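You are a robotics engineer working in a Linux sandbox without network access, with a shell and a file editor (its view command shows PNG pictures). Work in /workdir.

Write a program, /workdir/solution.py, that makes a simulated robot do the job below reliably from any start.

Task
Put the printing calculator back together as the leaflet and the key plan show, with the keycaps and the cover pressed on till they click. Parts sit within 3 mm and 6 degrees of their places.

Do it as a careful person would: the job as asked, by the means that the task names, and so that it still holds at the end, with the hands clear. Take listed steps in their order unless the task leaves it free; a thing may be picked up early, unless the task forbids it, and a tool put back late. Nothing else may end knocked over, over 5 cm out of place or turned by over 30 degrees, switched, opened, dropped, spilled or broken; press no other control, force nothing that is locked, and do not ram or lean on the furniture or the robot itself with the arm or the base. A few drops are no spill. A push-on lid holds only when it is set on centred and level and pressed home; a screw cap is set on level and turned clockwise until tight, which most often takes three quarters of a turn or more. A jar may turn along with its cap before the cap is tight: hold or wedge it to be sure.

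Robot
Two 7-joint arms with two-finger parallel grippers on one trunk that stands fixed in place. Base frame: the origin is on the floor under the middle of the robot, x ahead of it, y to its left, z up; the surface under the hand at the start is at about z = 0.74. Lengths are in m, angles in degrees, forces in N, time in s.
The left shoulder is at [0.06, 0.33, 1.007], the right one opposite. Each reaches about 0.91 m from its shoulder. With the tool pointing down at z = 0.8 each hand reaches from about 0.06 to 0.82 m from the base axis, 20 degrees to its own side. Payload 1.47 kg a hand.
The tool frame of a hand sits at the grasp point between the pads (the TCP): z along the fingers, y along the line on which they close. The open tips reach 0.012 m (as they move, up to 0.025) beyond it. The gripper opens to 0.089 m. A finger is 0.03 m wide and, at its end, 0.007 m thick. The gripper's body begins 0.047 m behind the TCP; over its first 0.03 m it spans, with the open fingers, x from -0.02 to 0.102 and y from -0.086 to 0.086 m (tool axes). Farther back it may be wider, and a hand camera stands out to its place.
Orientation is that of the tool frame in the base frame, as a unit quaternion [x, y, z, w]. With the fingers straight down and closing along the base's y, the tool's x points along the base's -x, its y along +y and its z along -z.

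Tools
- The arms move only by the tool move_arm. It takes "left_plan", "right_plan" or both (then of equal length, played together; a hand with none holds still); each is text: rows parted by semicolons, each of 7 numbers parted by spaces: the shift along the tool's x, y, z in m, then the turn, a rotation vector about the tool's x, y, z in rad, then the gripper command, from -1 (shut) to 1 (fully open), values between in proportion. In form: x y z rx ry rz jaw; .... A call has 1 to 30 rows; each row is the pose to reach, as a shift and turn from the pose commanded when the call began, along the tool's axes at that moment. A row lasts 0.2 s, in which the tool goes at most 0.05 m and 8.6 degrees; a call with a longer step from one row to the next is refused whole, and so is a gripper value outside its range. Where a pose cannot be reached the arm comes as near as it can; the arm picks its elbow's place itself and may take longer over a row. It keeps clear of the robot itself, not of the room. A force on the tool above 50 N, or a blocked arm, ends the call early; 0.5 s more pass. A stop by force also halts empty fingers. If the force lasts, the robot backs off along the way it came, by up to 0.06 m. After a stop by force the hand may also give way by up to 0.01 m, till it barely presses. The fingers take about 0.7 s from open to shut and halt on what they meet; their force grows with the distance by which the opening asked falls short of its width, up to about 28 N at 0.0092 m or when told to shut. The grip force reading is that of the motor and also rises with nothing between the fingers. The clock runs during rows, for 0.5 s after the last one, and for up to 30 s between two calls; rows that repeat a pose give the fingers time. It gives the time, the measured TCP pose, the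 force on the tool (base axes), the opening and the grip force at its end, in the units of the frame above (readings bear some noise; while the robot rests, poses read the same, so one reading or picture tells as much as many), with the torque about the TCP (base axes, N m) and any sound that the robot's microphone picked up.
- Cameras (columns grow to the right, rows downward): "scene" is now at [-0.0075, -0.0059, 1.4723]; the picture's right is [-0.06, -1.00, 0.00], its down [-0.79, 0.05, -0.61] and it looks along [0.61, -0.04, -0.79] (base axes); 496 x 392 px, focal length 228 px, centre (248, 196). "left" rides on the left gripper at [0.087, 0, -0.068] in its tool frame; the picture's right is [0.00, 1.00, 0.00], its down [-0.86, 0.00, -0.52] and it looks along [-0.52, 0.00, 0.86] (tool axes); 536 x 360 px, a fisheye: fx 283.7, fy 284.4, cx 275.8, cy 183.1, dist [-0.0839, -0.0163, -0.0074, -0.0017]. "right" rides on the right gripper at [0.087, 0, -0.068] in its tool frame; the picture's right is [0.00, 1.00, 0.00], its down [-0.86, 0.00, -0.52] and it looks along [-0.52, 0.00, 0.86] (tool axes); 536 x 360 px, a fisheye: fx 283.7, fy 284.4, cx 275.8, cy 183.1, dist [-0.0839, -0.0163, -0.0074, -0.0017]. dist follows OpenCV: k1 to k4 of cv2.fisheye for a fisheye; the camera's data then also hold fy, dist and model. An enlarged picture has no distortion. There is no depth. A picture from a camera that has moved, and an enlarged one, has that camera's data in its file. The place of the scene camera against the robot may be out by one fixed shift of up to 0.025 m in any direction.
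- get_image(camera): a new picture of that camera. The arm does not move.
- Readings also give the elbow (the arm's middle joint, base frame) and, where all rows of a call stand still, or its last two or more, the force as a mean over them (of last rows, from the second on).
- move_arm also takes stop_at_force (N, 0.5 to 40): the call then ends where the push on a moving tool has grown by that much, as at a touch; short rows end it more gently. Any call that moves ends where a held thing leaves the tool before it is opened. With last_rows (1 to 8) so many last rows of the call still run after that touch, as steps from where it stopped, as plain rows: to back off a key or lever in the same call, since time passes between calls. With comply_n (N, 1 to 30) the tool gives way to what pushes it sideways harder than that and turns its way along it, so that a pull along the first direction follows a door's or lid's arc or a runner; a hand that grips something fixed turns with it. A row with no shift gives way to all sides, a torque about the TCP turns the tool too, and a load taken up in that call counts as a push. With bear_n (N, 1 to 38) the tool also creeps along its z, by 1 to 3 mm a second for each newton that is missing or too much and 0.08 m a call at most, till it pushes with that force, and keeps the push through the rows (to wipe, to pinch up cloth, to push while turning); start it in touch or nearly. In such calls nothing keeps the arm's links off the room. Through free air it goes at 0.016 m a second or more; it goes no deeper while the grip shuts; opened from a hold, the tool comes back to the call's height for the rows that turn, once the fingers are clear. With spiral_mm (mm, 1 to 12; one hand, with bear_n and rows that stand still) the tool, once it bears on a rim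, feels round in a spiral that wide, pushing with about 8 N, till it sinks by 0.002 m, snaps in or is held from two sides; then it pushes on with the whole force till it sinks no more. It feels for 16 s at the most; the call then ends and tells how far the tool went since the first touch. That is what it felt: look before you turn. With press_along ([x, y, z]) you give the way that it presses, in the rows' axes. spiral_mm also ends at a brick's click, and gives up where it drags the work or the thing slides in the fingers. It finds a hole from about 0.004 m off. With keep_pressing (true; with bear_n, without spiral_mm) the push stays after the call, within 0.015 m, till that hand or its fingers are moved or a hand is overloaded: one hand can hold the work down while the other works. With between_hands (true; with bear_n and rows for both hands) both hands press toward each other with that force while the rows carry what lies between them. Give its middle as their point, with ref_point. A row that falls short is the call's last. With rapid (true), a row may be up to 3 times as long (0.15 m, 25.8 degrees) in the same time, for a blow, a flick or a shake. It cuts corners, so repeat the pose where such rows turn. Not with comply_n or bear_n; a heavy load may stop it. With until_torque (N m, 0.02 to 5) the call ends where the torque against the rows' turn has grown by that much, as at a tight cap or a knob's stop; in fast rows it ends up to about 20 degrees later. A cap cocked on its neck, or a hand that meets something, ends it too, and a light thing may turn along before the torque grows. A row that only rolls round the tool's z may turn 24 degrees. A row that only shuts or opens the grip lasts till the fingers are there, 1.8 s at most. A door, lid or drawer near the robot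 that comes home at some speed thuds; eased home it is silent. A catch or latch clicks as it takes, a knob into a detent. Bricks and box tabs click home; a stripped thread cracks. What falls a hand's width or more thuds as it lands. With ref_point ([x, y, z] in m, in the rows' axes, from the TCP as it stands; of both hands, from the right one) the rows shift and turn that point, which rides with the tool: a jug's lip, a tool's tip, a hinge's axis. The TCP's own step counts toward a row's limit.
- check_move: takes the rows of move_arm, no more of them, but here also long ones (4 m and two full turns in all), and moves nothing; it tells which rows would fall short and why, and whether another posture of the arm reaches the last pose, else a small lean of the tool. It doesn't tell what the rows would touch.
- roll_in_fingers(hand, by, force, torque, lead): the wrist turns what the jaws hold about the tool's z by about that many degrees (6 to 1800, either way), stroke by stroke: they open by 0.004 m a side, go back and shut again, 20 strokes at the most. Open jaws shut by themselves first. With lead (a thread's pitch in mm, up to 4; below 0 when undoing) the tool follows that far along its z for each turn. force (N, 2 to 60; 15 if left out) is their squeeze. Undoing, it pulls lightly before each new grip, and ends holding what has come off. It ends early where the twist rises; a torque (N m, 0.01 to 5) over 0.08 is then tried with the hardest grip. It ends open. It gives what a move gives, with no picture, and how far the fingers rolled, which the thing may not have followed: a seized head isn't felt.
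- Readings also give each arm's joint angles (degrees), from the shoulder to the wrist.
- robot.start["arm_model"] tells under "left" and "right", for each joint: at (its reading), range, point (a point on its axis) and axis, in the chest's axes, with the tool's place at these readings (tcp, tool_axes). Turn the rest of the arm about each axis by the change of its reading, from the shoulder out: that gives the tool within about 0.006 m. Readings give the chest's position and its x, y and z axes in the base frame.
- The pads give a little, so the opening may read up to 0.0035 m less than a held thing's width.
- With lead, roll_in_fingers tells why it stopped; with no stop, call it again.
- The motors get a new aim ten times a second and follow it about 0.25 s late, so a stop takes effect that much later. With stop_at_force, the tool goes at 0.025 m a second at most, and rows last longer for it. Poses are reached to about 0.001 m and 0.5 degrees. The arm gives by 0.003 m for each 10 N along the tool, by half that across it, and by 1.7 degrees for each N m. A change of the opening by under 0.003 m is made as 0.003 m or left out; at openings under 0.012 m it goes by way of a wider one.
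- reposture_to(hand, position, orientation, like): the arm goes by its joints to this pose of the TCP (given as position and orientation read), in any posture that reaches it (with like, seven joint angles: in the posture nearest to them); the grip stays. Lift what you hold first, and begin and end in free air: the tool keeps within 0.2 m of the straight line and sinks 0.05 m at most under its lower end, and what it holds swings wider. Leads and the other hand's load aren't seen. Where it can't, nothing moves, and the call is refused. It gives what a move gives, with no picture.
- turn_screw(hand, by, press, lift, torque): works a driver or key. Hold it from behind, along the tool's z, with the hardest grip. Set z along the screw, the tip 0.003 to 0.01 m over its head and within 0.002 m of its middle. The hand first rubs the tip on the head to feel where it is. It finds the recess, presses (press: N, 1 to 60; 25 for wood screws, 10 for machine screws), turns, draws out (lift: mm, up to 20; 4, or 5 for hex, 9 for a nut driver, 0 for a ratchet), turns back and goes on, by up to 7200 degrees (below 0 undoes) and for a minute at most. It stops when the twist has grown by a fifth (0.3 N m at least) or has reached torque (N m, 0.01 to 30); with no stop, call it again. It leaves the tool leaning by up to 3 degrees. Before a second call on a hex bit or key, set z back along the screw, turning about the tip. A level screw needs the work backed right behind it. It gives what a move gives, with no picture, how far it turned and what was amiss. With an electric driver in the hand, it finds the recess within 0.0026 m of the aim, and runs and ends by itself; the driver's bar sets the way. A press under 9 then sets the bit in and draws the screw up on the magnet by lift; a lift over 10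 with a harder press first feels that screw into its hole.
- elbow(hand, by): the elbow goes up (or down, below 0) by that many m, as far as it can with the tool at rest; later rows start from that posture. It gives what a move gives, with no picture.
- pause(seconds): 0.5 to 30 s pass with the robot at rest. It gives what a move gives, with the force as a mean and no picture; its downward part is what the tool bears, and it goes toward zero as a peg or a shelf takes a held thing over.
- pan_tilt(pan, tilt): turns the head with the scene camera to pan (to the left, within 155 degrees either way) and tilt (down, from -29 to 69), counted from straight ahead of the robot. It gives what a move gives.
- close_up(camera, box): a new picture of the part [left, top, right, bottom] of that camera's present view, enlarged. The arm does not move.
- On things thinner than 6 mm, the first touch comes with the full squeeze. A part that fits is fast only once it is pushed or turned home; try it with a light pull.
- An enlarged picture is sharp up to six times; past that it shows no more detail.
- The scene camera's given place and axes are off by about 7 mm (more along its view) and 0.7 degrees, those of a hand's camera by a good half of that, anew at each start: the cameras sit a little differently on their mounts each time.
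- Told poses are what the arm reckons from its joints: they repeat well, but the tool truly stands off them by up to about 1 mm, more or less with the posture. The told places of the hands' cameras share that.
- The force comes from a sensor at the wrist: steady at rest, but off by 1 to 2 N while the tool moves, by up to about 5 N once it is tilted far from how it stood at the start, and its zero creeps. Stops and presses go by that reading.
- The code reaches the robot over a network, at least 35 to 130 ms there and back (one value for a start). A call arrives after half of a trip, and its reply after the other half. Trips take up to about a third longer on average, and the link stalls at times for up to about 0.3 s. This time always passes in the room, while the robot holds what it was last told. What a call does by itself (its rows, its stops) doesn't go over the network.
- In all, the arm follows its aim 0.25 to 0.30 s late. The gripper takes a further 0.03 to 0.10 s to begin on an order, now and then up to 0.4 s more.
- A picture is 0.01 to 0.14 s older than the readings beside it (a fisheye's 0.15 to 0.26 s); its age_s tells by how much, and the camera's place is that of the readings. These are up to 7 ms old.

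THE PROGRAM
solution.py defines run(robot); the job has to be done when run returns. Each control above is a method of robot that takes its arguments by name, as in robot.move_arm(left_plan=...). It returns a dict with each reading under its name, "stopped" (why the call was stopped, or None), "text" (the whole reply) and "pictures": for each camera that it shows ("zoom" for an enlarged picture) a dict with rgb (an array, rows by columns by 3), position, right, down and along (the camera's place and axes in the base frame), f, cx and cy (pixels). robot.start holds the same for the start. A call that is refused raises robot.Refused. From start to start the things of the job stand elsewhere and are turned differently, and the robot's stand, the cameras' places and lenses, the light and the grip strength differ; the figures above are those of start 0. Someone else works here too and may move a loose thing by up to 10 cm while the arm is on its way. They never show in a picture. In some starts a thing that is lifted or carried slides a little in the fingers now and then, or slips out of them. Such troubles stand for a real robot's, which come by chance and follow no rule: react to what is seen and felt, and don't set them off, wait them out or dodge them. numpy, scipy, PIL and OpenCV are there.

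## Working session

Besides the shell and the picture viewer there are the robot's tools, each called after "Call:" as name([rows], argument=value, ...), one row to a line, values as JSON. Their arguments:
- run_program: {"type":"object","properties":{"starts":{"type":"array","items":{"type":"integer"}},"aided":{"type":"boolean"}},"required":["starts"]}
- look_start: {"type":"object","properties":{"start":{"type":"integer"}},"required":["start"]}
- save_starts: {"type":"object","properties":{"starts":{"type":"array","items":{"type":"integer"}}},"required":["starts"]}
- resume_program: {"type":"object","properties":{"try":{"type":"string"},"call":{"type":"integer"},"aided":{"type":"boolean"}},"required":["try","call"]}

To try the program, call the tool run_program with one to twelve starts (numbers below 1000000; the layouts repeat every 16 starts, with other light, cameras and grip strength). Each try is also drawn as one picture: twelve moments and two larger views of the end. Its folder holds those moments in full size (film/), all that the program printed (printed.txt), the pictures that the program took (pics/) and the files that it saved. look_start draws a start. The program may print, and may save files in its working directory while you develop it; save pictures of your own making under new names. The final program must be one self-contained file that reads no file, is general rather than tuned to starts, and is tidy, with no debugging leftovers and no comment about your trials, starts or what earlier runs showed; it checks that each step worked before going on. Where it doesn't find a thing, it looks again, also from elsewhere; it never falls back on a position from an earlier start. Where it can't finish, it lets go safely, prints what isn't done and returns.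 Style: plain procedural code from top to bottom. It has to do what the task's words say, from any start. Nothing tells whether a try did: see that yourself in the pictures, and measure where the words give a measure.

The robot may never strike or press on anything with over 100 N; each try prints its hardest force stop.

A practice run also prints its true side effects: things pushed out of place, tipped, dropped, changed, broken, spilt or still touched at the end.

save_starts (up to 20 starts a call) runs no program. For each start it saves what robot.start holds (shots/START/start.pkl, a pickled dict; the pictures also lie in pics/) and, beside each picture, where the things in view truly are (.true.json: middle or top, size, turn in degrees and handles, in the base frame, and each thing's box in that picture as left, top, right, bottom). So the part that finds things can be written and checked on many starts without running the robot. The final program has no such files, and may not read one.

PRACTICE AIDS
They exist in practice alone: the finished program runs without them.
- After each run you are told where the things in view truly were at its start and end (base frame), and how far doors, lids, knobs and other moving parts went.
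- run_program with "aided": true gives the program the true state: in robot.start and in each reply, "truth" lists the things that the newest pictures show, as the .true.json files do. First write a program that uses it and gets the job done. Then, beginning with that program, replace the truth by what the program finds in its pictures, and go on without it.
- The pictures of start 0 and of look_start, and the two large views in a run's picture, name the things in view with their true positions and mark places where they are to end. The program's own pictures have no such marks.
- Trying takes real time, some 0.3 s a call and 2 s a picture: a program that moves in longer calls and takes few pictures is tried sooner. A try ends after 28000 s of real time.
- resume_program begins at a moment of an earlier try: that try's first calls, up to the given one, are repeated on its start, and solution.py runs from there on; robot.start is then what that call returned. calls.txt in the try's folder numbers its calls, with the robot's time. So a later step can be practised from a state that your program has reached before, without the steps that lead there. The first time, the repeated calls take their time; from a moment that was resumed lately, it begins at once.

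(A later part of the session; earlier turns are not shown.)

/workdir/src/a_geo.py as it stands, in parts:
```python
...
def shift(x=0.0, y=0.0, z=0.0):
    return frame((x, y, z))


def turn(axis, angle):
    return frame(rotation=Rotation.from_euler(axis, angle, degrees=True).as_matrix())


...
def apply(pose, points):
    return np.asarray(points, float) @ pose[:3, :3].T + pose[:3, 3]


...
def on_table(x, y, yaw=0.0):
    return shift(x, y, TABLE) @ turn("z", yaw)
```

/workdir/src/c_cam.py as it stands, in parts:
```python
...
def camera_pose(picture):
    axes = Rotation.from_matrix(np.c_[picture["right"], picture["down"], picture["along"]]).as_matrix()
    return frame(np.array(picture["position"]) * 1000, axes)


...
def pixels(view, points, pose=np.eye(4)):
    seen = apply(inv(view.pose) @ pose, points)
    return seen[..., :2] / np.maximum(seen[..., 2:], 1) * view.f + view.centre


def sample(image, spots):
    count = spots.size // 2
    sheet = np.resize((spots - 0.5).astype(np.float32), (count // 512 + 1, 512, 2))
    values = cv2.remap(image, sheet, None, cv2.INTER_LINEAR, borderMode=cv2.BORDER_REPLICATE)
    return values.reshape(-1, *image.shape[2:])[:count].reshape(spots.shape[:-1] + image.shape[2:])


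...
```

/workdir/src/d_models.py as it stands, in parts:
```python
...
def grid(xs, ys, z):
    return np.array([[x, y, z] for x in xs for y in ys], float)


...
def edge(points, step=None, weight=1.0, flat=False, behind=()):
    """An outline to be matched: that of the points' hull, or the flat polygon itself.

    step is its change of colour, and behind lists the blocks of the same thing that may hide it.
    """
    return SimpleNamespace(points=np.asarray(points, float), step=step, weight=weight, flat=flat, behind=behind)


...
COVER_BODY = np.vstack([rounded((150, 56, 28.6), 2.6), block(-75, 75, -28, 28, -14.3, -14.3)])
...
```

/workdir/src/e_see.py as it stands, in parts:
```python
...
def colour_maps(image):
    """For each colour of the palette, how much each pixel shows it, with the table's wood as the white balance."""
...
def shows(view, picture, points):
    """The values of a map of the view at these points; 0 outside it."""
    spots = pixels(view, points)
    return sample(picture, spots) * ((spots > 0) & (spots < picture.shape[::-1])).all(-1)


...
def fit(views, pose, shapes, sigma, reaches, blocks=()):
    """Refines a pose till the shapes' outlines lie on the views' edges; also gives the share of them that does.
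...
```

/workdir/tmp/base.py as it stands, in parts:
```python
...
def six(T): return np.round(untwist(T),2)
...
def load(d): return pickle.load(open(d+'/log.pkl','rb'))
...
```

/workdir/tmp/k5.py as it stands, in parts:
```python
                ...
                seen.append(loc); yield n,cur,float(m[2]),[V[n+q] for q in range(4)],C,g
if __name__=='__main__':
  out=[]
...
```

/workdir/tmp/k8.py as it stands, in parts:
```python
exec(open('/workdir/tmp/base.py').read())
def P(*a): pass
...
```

View /workdir/runs/031_start117/film.png

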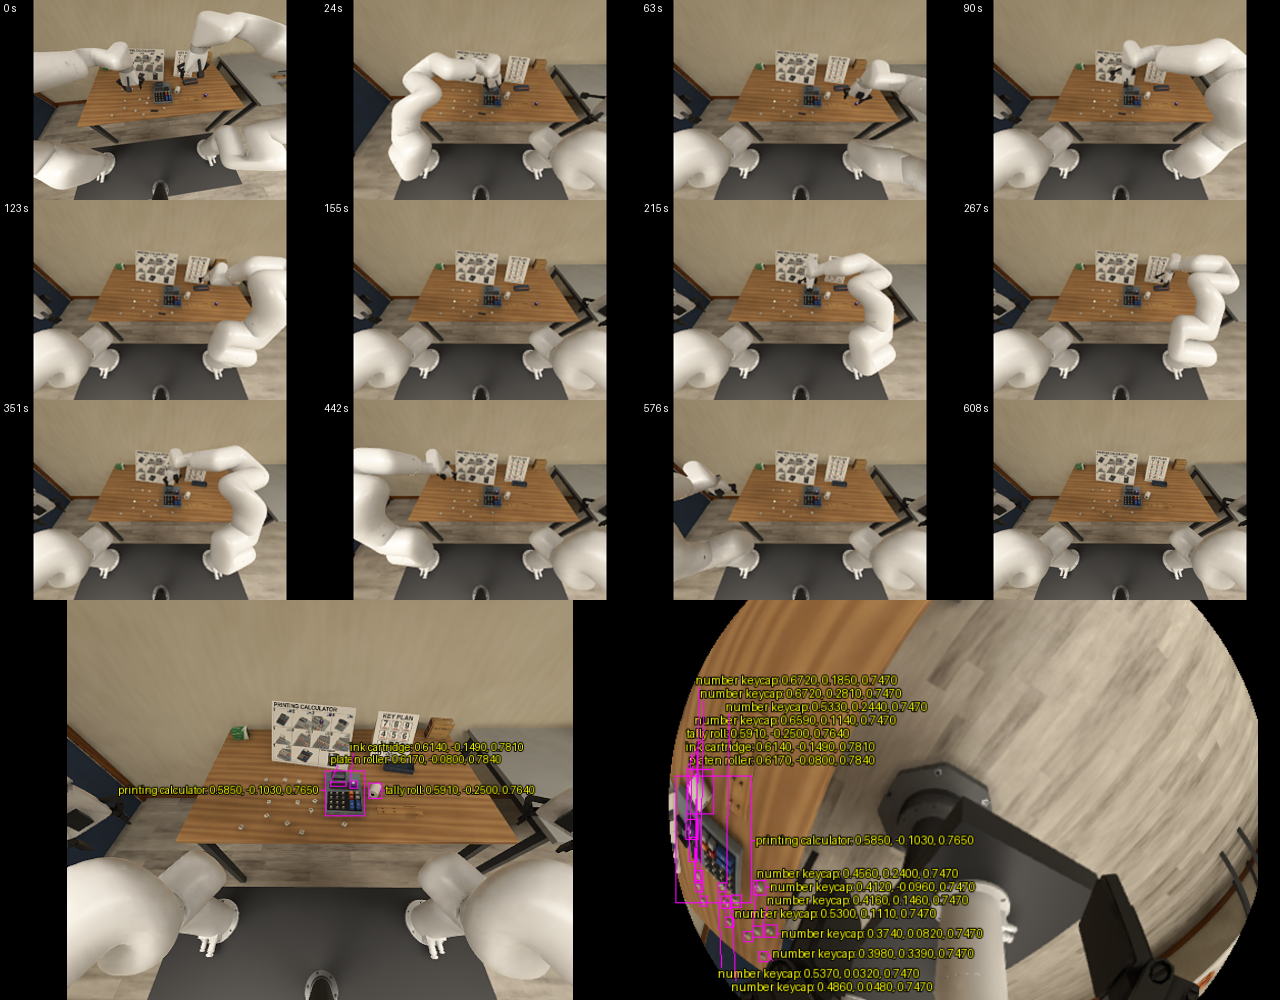

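```bash
cd /workdir && ls runs/031_start117/pics | tr '\n' ' ' | cut -c1-3000; cat tmp/m.py; cat tmp/base.py
```

```text
000_left.json 000_left.png 000_right.json 000_right.png 000_scene.json 000_scene.png 009_scene.json 009_scene.png 010_zoom.json 010_zoom.png 011_zoom.json 011_zoom.png 012_zoom.json 012_zoom.png 013_zoom.json 013_zoom.png 014_zoom.json 014_zoom.png 015_zoom.json 015_zoom.png 021_zoom.json 021_zoom.png 026_zoom.json 026_zoom.png 031_zoom.json 031_zoom.png 035_zoom.json 035_zoom.png 040_zoom.json 040_zoom.png 044_zoom.json 044_zoom.png 054_zoom.json 054_zoom.png 059_zoom.json 059_zoom.png 063_zoom.json 063_zoom.png 067_zoom.json 067_zoom.png 072_zoom.json 072_zoom.png 076_zoom.json 076_zoom.png 083_scene.json 083_scene.png 084_zoom.json 084_zoom.png 085_zoom.json 085_zoom.png 086_zoom.json 086_zoom.png 087_zoom.json 087_zoom.png 088_zoom.json 088_zoom.png 089_zoom.json 089_zoom.png 090_zoom.json 090_zoom.png 092_scene.json 092_scene.png 093_zoom.json 093_zoom.png 094_zoom.json 094_zoom.png 095_zoom.json 095_zoom.png 096_zoom.json 096_zoom.png 097_zoom.json 097_zoom.png 098_zoom.json 098_zoom.png 102_zoom.json 102_zoom.png 107_zoom.json 107_zoom.png 111_zoom.json 111_zoom.png 116_zoom.json 116_zoom.png 121_zoom.json 121_zoom.png 125_zoom.json 125_zoom.png 126_zoom.json 126_zoom.png 131_zoom.json 131_zoom.png 132_zoom.json 132_zoom.png 142_zoom.json 142_zoom.png 143_zoom.json 143_zoom.png 144_zoom.json 144_zoom.png 149_zoom.json 149_zoom.png 150_zoom.json 150_zoom.png 154_zoom.json 154_zoom.png 159_zoom.json 159_zoom.png 170_zoom.json 170_zoom.png 174_zoom.json 174_zoom.png 184_zoom.json 184_zoom.png 185_zoom.json 185_zoom.png 188_zoom.json 188_zoom.png 189_zoom.json 189_zoom.png 197_zoom.json 197_zoom.png 198_zoom.json 198_zoom.png 204_zoom.json 204_zoom.png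 215_zoom.json 215_zoom.png 216_zoom.json 216_zoom.png 219_zoom.json 219_zoom.png 220_zoom.json 220_zoom.png 225_zoom.json 225_zoom.png 226_zoom.json 226_zoom.png 230_zoom.json 230_zoom.png 243_scene.json 243_scene.png 244_zoom.json 244_zoom.png 245_zoom.json 245_zoom.png 246_zoom.json 246_zoom.png 247_zoom.json 247_zoom.png 248_zoom.json 248_zoom.png 249_zoom.json 249_zoom.png 253_zoom.json 253_zoom.png 258_zoom.json 258_zoom.png 262_zoom.json 262_zoom.png 267_zoom.json 267_zoom.png 272_zoom.json 272_zoom.png 277_zoom.json 277_zoom.png 281_zoom.json 281_zoom.png 286_zoom.json 286_zoom.png 290_zoom.json 290_zoom.png 294_zoom.json 294_zoom.png 298_zoom.json 298_zoom.png 303_zoom.json 303_zoom.png 307_zoom.json 307_zoom.png 311_zoom.json 311_zoom.png 321_zoom.json 321_zoom.png 332_zoom.json 332_zoom.png 342_zoom.json 342_zoom.png 352_zoom.json 352_zoom.png 356_zoom.json 356_zoom.png 365_zoom.json 365_zoom.png 373_zoom.json 373_zoom.png 377_zoom.json 377_zoom.png 382_zoom.json 382_zoom.png 386_zoom.json 386_zoom.png 390_zoom.json 390_zoom.png 399_zoom.json 399_zoom.png 403_zoom.json 403_zoom.png 411_zoom.json 411_zoom.png 419_zoom.json 419_zoom.png 427_zoom.json 427_zoom.png 431_zoom.json 431_zoom.png 440_zoom.json 440_zoom.png 444_zoom.json 444_zoom.png 451_zoom.json 451_zoom.png 457_zoom.json 457_
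import sys,cv2,numpy as np
# usage: m.py out cols scale files...
out=sys.argv[1]; cols=int(sys.argv[2]); sc=float(sys.argv[3])
ims=[cv2.imread(f) for f in sys.argv[4:]]
H=max(i.shape[0] for i in ims); W=max(i.shape[1] for i in ims)
rows=(len(ims)+cols-1)//cols
m=np.zeros((int(H*sc)*rows,int(W*sc)*cols,3),np.uint8)
for k,(im,f) in enumerate(zip(ims,sys.argv[4:])):
    im=cv2.resize(im,(int(im.shape[1]*sc),int(im.shape[0]*sc)),interpolation=cv2.INTER_CUBIC if sc>1 else cv2.INTER_AREA)
    cv2.putText(im,f.split('/')[-1][:-4],(3,14),0,0.5,(0,255,255),1)
    r,c=divmod(k,cols); m[r*int(H*sc):r*int(H*sc)+im.shape[0],c*int(W*sc):c*int(W*sc)+im.shape[1]]=im
cv2.imwrite(out,m)
import pickle,glob,os,sys,time
os.chdir('/workdir')
for f in sorted(glob.glob('src/[a-w]_*.py')): exec(compile(open(f).read(),f,'exec'))
np.set_printoptions(precision=2,suppress=True,linewidth=180)
def six(T): return np.round(untwist(T),2)
SETS=sorted(glob.glob('runs/01[12]_start*'),key=lambda s:int(s.split('start')[1]))
def load(d): return pickle.load(open(d+'/log.pkl','rb'))
def montage(ims,cols,name='tmp/a.png'):
    H=max(i.shape[0] for i in ims); W=max(i.shape[1] for i in ims); m=np.zeros((H*-(-len(ims)//cols),W*cols,3),np.uint8)
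    for k,im in enumerate(ims):
        if im.ndim==2: im=np.dstack([im]*3)
        r,c=divmod(k,cols); m[r*H:r*H+im.shape[0],c*W:c*W+im.shape[1]]=np.clip(im,0,255)
    cv2.imwrite(name,m[...,::-1])
DEBUG=[None]
def P(*a): print(*a)
def snap(*a): pass
def draw(k=-1,sc=1,crop=None):
    view,pose,points,at,miss,weight,H=DEBUG[k]
    im=cv2.resize(np.clip(255*(view.image/255)**0.7,0,255).astype(np.uint8),None,fx=sc,fy=sc,interpolation=cv2.INTER_CUBIC)
    sp=pixels(view,points,pose)
    for a,e,w in zip(sp,miss,weight): cv2.circle(im,tuple((a*sc*16-8).astype(int)),10,(0,255,0) if abs(e)<1.2 and w>0 else (255,0,0) if w>0 else (0,120,255),-1,16,4)
    if crop:
        c=(sp.mean(0)*sc).astype(int); im=cv2.getRectSubPix(im,(crop,crop),(float(c[0]),float(c[1])))
    return im
def truth_of(d):
    import json
    n=int(d.split('start')[1])%16; T={}
    for c in ['scene','left','right']:
        for t in json.load(open(f'shots/{n}/pics/000_{c}.true.json'))['things']: T[tuple(t['centre'])]=t
    return list(T.values())
NAME={'number keycap':'cap','printing calculator':'calculator','platen roller':'platen','ink cartridge':'cartridge','tally roll':'roll','printer cover':'cover'}
def views(run):
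    out={}
    with open('runs/%s/views.pkl'%run,'rb') as f:
        while True:
            try: d=pickle.load(f)
            except Exception: break
            out[d['n']]=d
    return out
def as_view(d): return SimpleNamespace(gripper=[(d['tool'],c) for c in finger_blocks(d['gap'])+GRIPPER_BODY[:1]] if d.get('tool') is not None else [],pose=d['vpose'],f=d['f'],centre=d['centre'],image=cv2.imdecode(d['jpg'],1)[...,::-1].astype(np.float32))
def overlay(d,size=500,lines=True):
    v=as_view(d); im=np.clip(255*(v.image/255)**0.7,0,255).astype(np.uint8).copy(); t=d['tag'].split()
    sh=[]
    if t[0]=='calc': sh=CALCULATOR_EDGES+[edge(STEM+(x,y,0)) for x,y in STEMS.values()]
    elif len(t)>1 and t[1] in list(KINDS)+list(STEMS): sh=kind_of(t[1]).edges
    for s in sh*lines:
        p,_=outline(v,d['pose'],s)
        for a in pixels(v,p,d['pose'])[::2]: cv2.circle(im,tuple((np.clip(a,-999,9999)*16-8).astype(int)),10,(0,255,0),-1,16,4)
    k=size/max(im.shape[:2]); im=cv2.resize(im,None,fx=k,fy=k,interpolation=cv2.INTER_AREA)
    cv2.putText(im,'%d %s'%(d['n'],d['tag']),(3,14),0,0.5,(255,255,0),1); return im
```

```bash
cd /workdir/runs/031_start117/pics && python ../../../tmp/m.py /workdir/tmp/a.png 4 0.5 230_zoom.png 243_scene.png 247_zoom.png 253_zoom.png 258_zoom.png 262_zoom.png 267_zoom.png 107_zoom.png 111_zoom.png 116_zoom.png 096_zoom.png 121_zoom.png; python -c "
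import cv2
print(cv2.imread('/workdir/tmp/a.png').shape)"; cat 230_zoom.json
```

```text
(804, 1072, 3)
{"position": [0.685, -0.3252, 0.8942], "right": [0.9955, 0.0944, -0.0021], "down": [0.082, -0.8525, 0.5164], "along": [0.047, -0.5142, -0.8564], "f": 366.9, "cx": 235.9, "cy": 288.0, "age_s": 0.239}
```

View /workdir/tmp/a.png

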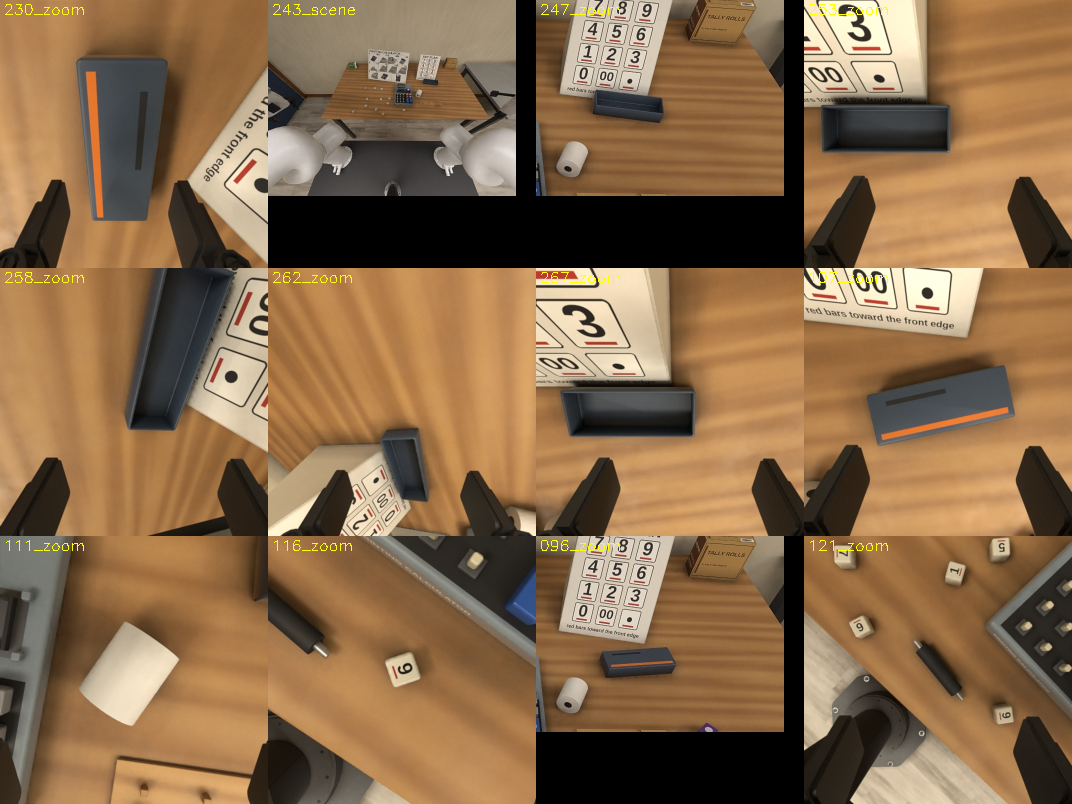

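```bash
cd /workdir/runs/031_start117/pics && python ../../../tmp/m.py /workdir/tmp/a.png 3 0.85 247_zoom.png 253_zoom.png 258_zoom.png 262_zoom.png 267_zoom.png ../film/07_267s.png; for n in 247 253 258 262 267; do cat ${n}_zoom.json; echo; done; cd /workdir; sed -n 1,12p runs/031_start117/calls.txt; cat dev/dbg.py; cat dev/x24.py
```

```text
{"position": [-0.0066, -0.0001, 1.4733], "right": [-0.0007, -1.0, 0.0], "down": [-0.7884, 0.0006, -0.6151], "along": [0.6151, -0.0005, -0.7884], "f": 918.5, "cx": -177.8, "cy": 362.1, "age_s": 0.023}
{"position": [0.7451, -0.4693, 0.9689], "right": [-0.1985, -0.9802, -0.0028], "down": [-0.9792, 0.1981, 0.045], "along": [-0.0435, 0.0116, -0.999], "f": 337.4, "cx": 272.5, "cy": 268.1, "age_s": 0.237}
{"position": [0.6934, -0.349, 0.9271], "right": [0.9711, 0.0226, 0.2376], "down": [-0.1136, -0.8319, 0.5432], "along": [0.2099, -0.5545, -0.8053], "f": 377.0, "cx": 284.8, "cy": 285.9, "age_s": 0.232}
{"position": [0.6514, -0.5596, 0.9273], "right": [-0.8911, 0.3882, -0.2349], "down": [0.2094, 0.8111, 0.5461], "along": [0.4026, 0.4375, -0.8041], "f": 271.8, "cx": 276.1, "cy": 336.6, "age_s": 0.221}
{"position": [0.7988, -0.4791, 0.9587], "right": [-0.1971, -0.9803, 0.0005], "down": [-0.9366, 0.1885, 0.2954], "along": [-0.2896, 0.0577, -0.9554], "f": 335.6, "cx": 297.6, "cy": 296.0, "age_s": 0.231}
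1 1.6 s reposture_to
2 3.6 s reposture_to
3 4.8 s move_arm
4 7.5 s reposture_to
5 9.1 s reposture_to
6 10.2 s move_arm
7 11.5 s pan_tilt
8 11.5 s get_image
9 11.6 s close_up
10 11.7 s close_up
11 11.7 s close_up
12 11.8 s close_up
import pickle as _pk, time as _tm, os as _os, copy as _cp
np.set_printoptions(precision=2, suppress=True, linewidth=200, legacy='1.25')
DEBUG = []
_N = [0]
VERBOSE = False
def P(*a):
    with open('out.txt', 'a') as f: print(*a, file=f)
def six(T): return np.round(untwist(T), 2)
def tell(job, h, tag='', text=False):
    r = job.reading
    P(tag, h[0], 't', r['time'], 'err', np.round((tool_pose(job, h) - job.aim[h])[:3, 3], 2), '%.2f' % apart(tool_pose(job, h), job.aim[h])[1], 'F', r[h + '_contact_force'], 'gap', r[h + '_finger_gap'], 'STOP' if r['stopped'] else '', 'REACH' if 'out of reach' in r['text'] else '', job.heard[-40:], 'q', np.round(r[h + '_joint angles']).astype(int).tolist() if VERBOSE else '')
    if text: P('      AT', tool_pose(job, h)[:3, 3], r[h + '_joint angles'], r['stopped'], r['text'][:300].replace('\n', ' | '))
def _jpg(im): return cv2.imencode('.jpg', np.clip(im + 0.5, 0, 255).astype(np.uint8)[..., ::-1], [cv2.IMWRITE_JPEG_QUALITY, 96, cv2.IMWRITE_JPEG_SAMPLING_FACTOR, cv2.IMWRITE_JPEG_SAMPLING_FACTOR_444])[1]
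def snap(tag, view, pose, extra=None):
    _N[0] += 1
    P('      [#%d %s]' % (_N[0], tag))
    with open('views.pkl', 'ab') as f: _pk.dump(dict(n=_N[0], tag=tag, jpg=_jpg(view.image), vpose=view.pose, f=view.f, centre=view.centre, pose=pose, extra=extra), f)
def snap_map(job, top): snap('map', top, job.calculator, dict(job.loose))
def save(job):
    j = _cp.copy(job); j.robot = None; j.lens = {}; j.reading = {k: v for k, v in job.reading.items() if k != 'pictures'}
    j.map = SimpleNamespace(pose=job.map.pose, f=job.map.f, centre=job.map.centre, to_boards=job.map.to_boards.astype(np.float16), to_edge=job.map.to_edge.astype(np.float16))
    _pk.dump(j, open('job.pkl', 'wb'))
class _Spy:
    def __init__(self, robot): self._r = robot; self.start = robot.start; self.Refused = robot.Refused
    def __getattr__(self, name):
        f = getattr(self._r, name)
        def g(**k):
            r = f(**k); s = r.get('stopped')
            if s and ('stop_at_force' not in k or ' 50' in str(s)): P('   !!STOP', name, r.get('time'), str(s)[:200], r.get('left_position'), r.get('right_position'), r.get('left_contact_force'), r.get('right_contact_force'))
            elif s and name == 'move_arm': P('      (stop %s)' % re.findall(r'[\d.]+ N', str(s))[:2])
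            return r
        return g
import re
_run = run
def run(robot): return _run(_Spy(robot))


# test: the platen is let fall on purpose into narrow places on the calculator
_put_on = put_on
DROP = {}
def put_on(job, way):
    if not DROP:
        rng = np.random.default_rng(int(job.calculator[0, 3] * 1000))
        DROP[1] = x, y, z = rng.uniform(-30, -18), rng.uniform(51, 57), 62
        seat = inv(job.calculator) @ way.goal; seat[:3, 3] = x, y, z
        tool = job.calculator @ seat @ inv(way.held)
        go(job, way.hand, shift(z=30) @ tool); lower(job, way.hand, shift(z=-20) @ tool, 4, pace=5)
        follow(job, way.hand, [], finger_gap(job, way.hand) + 5); job.robot.pause(seconds=1)
        follow(job, way.hand, [shift(z=40) @ job.aim[way.hand]], pace=15); follow(job, way.hand, [], 0)
        P('DROPPED', way.name, x, y)
        return False
    return _put_on(job, way)
ATTEMPTS = 6
def assemble(job):
    for name in list(SEATS)[:1]:
        if fit_part(job, name): job.fitted.append(name)
        else:
            P('GAVE UP', name, name in job.loose and (six(inv(job.calculator) @ job.loose[name]), job.loose[name][2, :3]))
            if name in job.loose:
                with open('stuck.pkl', 'ab') as f: _pk.dump(dict(name=name, loose=dict(job.loose), fitted=list(job.fitted), calculator=job.calculator), f)
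```

View /workdir/tmp/a.png

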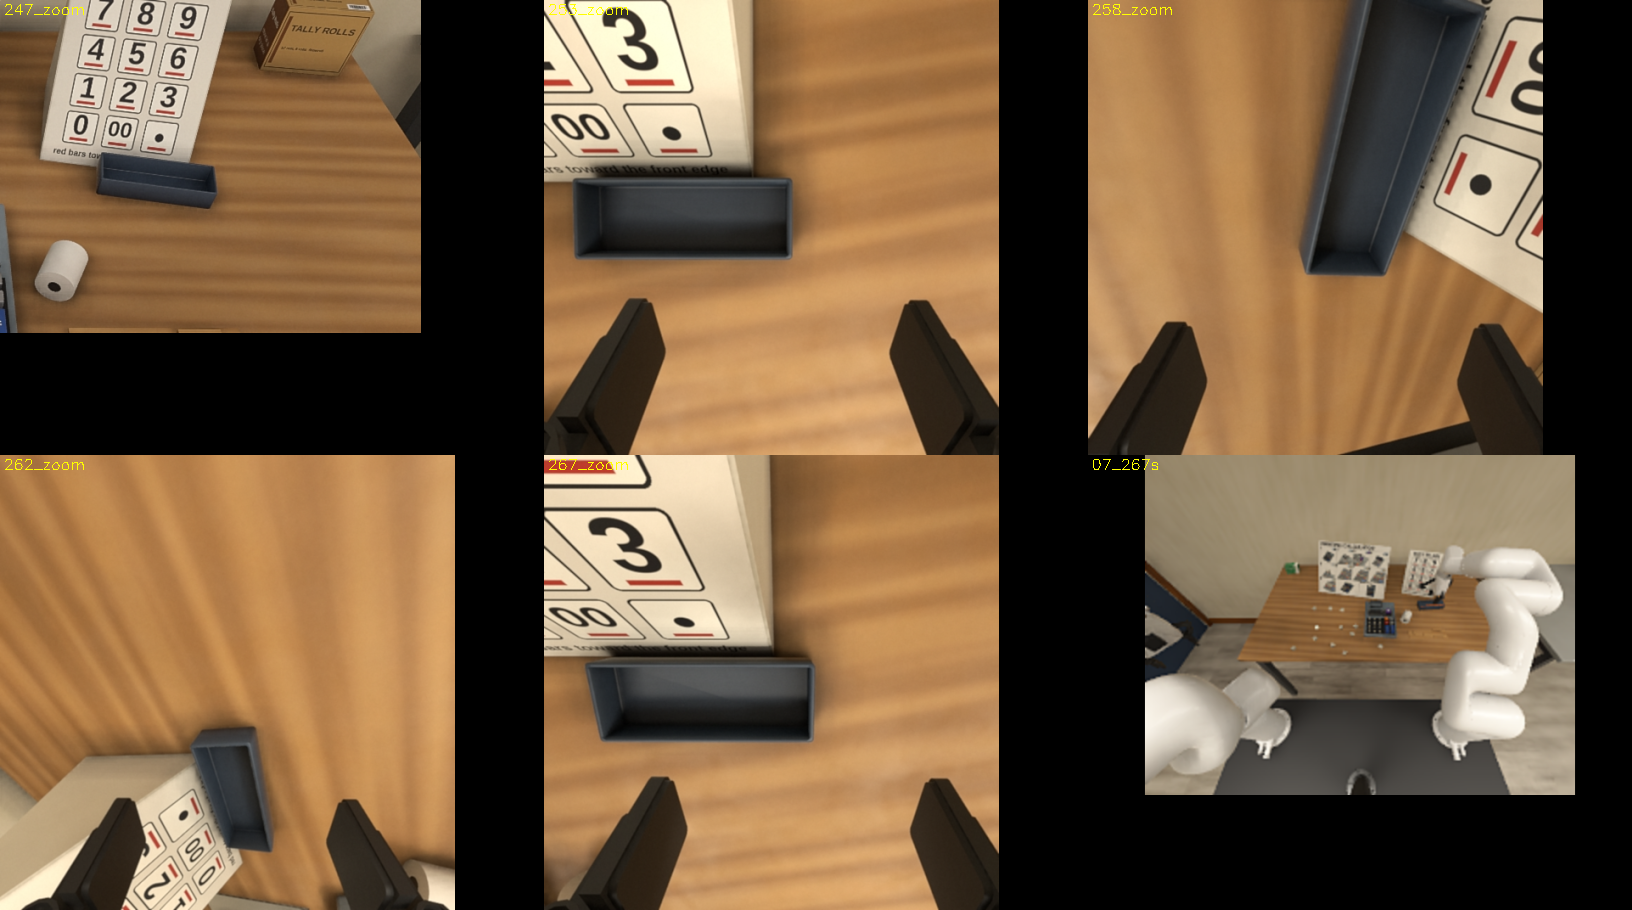

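```bash
cd /workdir; diff -r src old/src11 && echo same; cat tmp/sub.py; cat > tmp/c1.py <<'EOF'
exec(open('/workdir/tmp/base.py').read())
import json
def pic(run,n):
    d=json.load(open(f'runs/{run}/pics/{n}_zoom.json')); im=cv2.imread(f'runs/{run}/pics/{n}_zoom.png')[...,::-1]
    return SimpleNamespace(pose=camera_pose(d),f=d['f'],centre=np.array([d['cx'],d['cy']]),image=cv2.GaussianBlur(im.astype(np.float32),(0,0),0.8),gripper=[])
if __name__=='__main__':
    ims=[]
    for n in (253,258,262,267):
        v=pic('031_start117',n)
        best=(None,0)
        for x in range(730,790,8):
            for y in range(-460,-400,8):
                p,s=fit([v],on_table(x,y,-100)@shift(z=14.3)@turn('x',180),[edge(COVER_BODY)],(8,8,8,2,2,10),(9,4,2,1,.5))
                if s>best[1]: best=(p,s)
        p=best[0]; print(n,best[1],six(p))
        # profile across the long walls at rim height
        ys=np.arange(-34,34.1,.5)
        prof=np.mean([sample(v.image,pixels(v,np.c_[np.full(len(ys),x),ys,np.full(len(ys),-14.3)],p))[:,1] for x in range(-40,41,10)],0)
        print(' y-',prof[:26].round().astype(int)); print(' y+',prof[::-1][:26].round().astype(int))
        xs=np.arange(-81,81.1,.5)
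        prof=np.mean([sample(v.image,pixels(v,np.c_[xs,np.full(len(xs),y),np.full(len(xs),-14.3)],p))[:,1] for y in range(-15,16,5)],0)
        print(' x-',prof[:26].round().astype(int)); print(' x+',prof[::-1][:26].round().astype(int))
        cm=colour_maps(v.image); pts=grid(np.linspace(-60,60,9),(-12,0,12),-14)
        print({k:round(float(shows(v,m,apply(p,pts)).mean()),2) for k,m in cm.items()})
EOF
timeout 300 python tmp/c1.py
```

```text
same
def sub(p, *pairs):
    p='/workdir/src/'+p if '/' not in p else p
    s=open(p).read()
    for a,b in zip(pairs[::2],pairs[1::2]):
        assert s.count(a)==1,(p,a,s.count(a))
        s=s.replace(a,b)
    open(p,'w').write(s)
def setdef(p, name, text):
    import re
    p='/workdir/src/'+p
    s=open(p).read()
    m=re.search(r'^(@cache\n)?def %s\(.*?(?=\n\n\n|\n*\Z)'%name,s,re.S|re.M)
    assert m,(p,name)
    s=s[:m.start()]+text.strip('\n')+s[m.end():]
    open(p,'w').write(s)
253 0.9310344827586207 [ 755.67 -406.31  753.37 -113.08  138.46    1.79]
 y- [47 42 34 28 23 20 20 18 17 16 18 27 40 54 66 77 85 86 81 74 68 62 59 58 63 71]
 y+ [112 110 109 107 106 106 105 104 101  98  95  88  77  63  52  46  40  35  30  27  25  21  19  18  18  20]
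 x- [86 84 83 83 82 82 80 75 68 64 61 56 50 45 41 39 37 36 35 34 33 32 32 31 30 30]
 x+ [97 95 93 91 89 87 86 85 84 84 83 83 82 83 83 80 74 67 59 50 41 33 30 32 33 34]
{'wood': 0.0, 'white': 0.0, 'grey': 0.04, 'slate': 0.42, 'black': 0.52, 'purple': 0.01, 'red': 0.0, 'blue': 0.0, 'ground': 0.0}
258 0.9174757281553398 [ 761.01 -413.86  752.61 -113.92  139.17   -0.05]
 y- [94 86 80 76 72 71 74 75 77 81 85 82 74 66 62 61 60 59 58 57 56 55 54 53 52 52]
 y+ [69 67 65 64 63 63 63 63 64 65 66 69 73 80 84 78 68 59 49 36 29 27 28 28 29 30]
 x- [42 41 40 39 37 35 33 32 31 30 29 28 28 28 27 27 27 28 29 29 30 31 32 33 34 34]
 x+ [109 108 108 107 107 106 105 104 104 102  99  93  84  75  67  61  55  51  47  44  42  40  38  37  37  36]
{'wood': 0.0, 'white': 0.01, 'grey': 0.05, 'slate': 0.49, 'black': 0.44, 'purple': 0.01, 'red': 0.0, 'blue': 0.0, 'ground': 0.0}
262 0.7619047619047619 [ 758.51 -403.41  759.95 -113.44  139.17    0.63]
 y- [144 140 135 129 123 116 109 102  95  89  83  79  76  76  76  76  76  75  73  70  67  64  63  61  60  59]
 y+ [81 78 77 76 75 74 74 74 74 75 76 78 79 78 75 69 61 52 43 36 31 29 30 30 32 33]
 x- [120 120 120 120 119 118 116 113 109 105  99  92  86  79  73  67  63  59  56  54  53  52  51  50  50  49]
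 x+ [58 58 59 60 60 61 62 63 65 66 68 71 73 76 79 80 80 77 72 65 57 52 48 47 47 47]
{'wood': 0.0, 'white': 0.0, 'grey': 0.04, 'slate': 0.44, 'black': 0.49, 'purple': 0.02, 'red': 0.0, 'blue': 0.0, 'ground': 0.0}
267 0.9318181818181818 [ 756.96 -404.04  756.36 -113.92  139.36    0.21]
 y- [15 12 10 10 18 35 55 68 68 62 58 58 59 60 65 74 86 93 91 87 85 85 85 85 86 86]
 y+ [129 128 127 127 126 125 125 124 121 116 109  98  86  71  60  52  46  42  39  35  32  30  28  26  25  23]
 x- [104 104 103 103 102 101 100  99  98  97  96  93  87  80  79  80  80  74  65  58  54  52  51  49  48  47]
 x+ [102 100  99  98  97  96  93  93  96  97  90  78  64  50  37  27  23  25  29  31  32  33  33  34  35  36]
{'wood': 0.0, 'white': 0.01, 'grey': 0.05, 'slate': 0.29, 'black': 0.64, 'purple': 0.01, 'red': 0.0, 'blue': 0.0, 'ground': 0.0}
```

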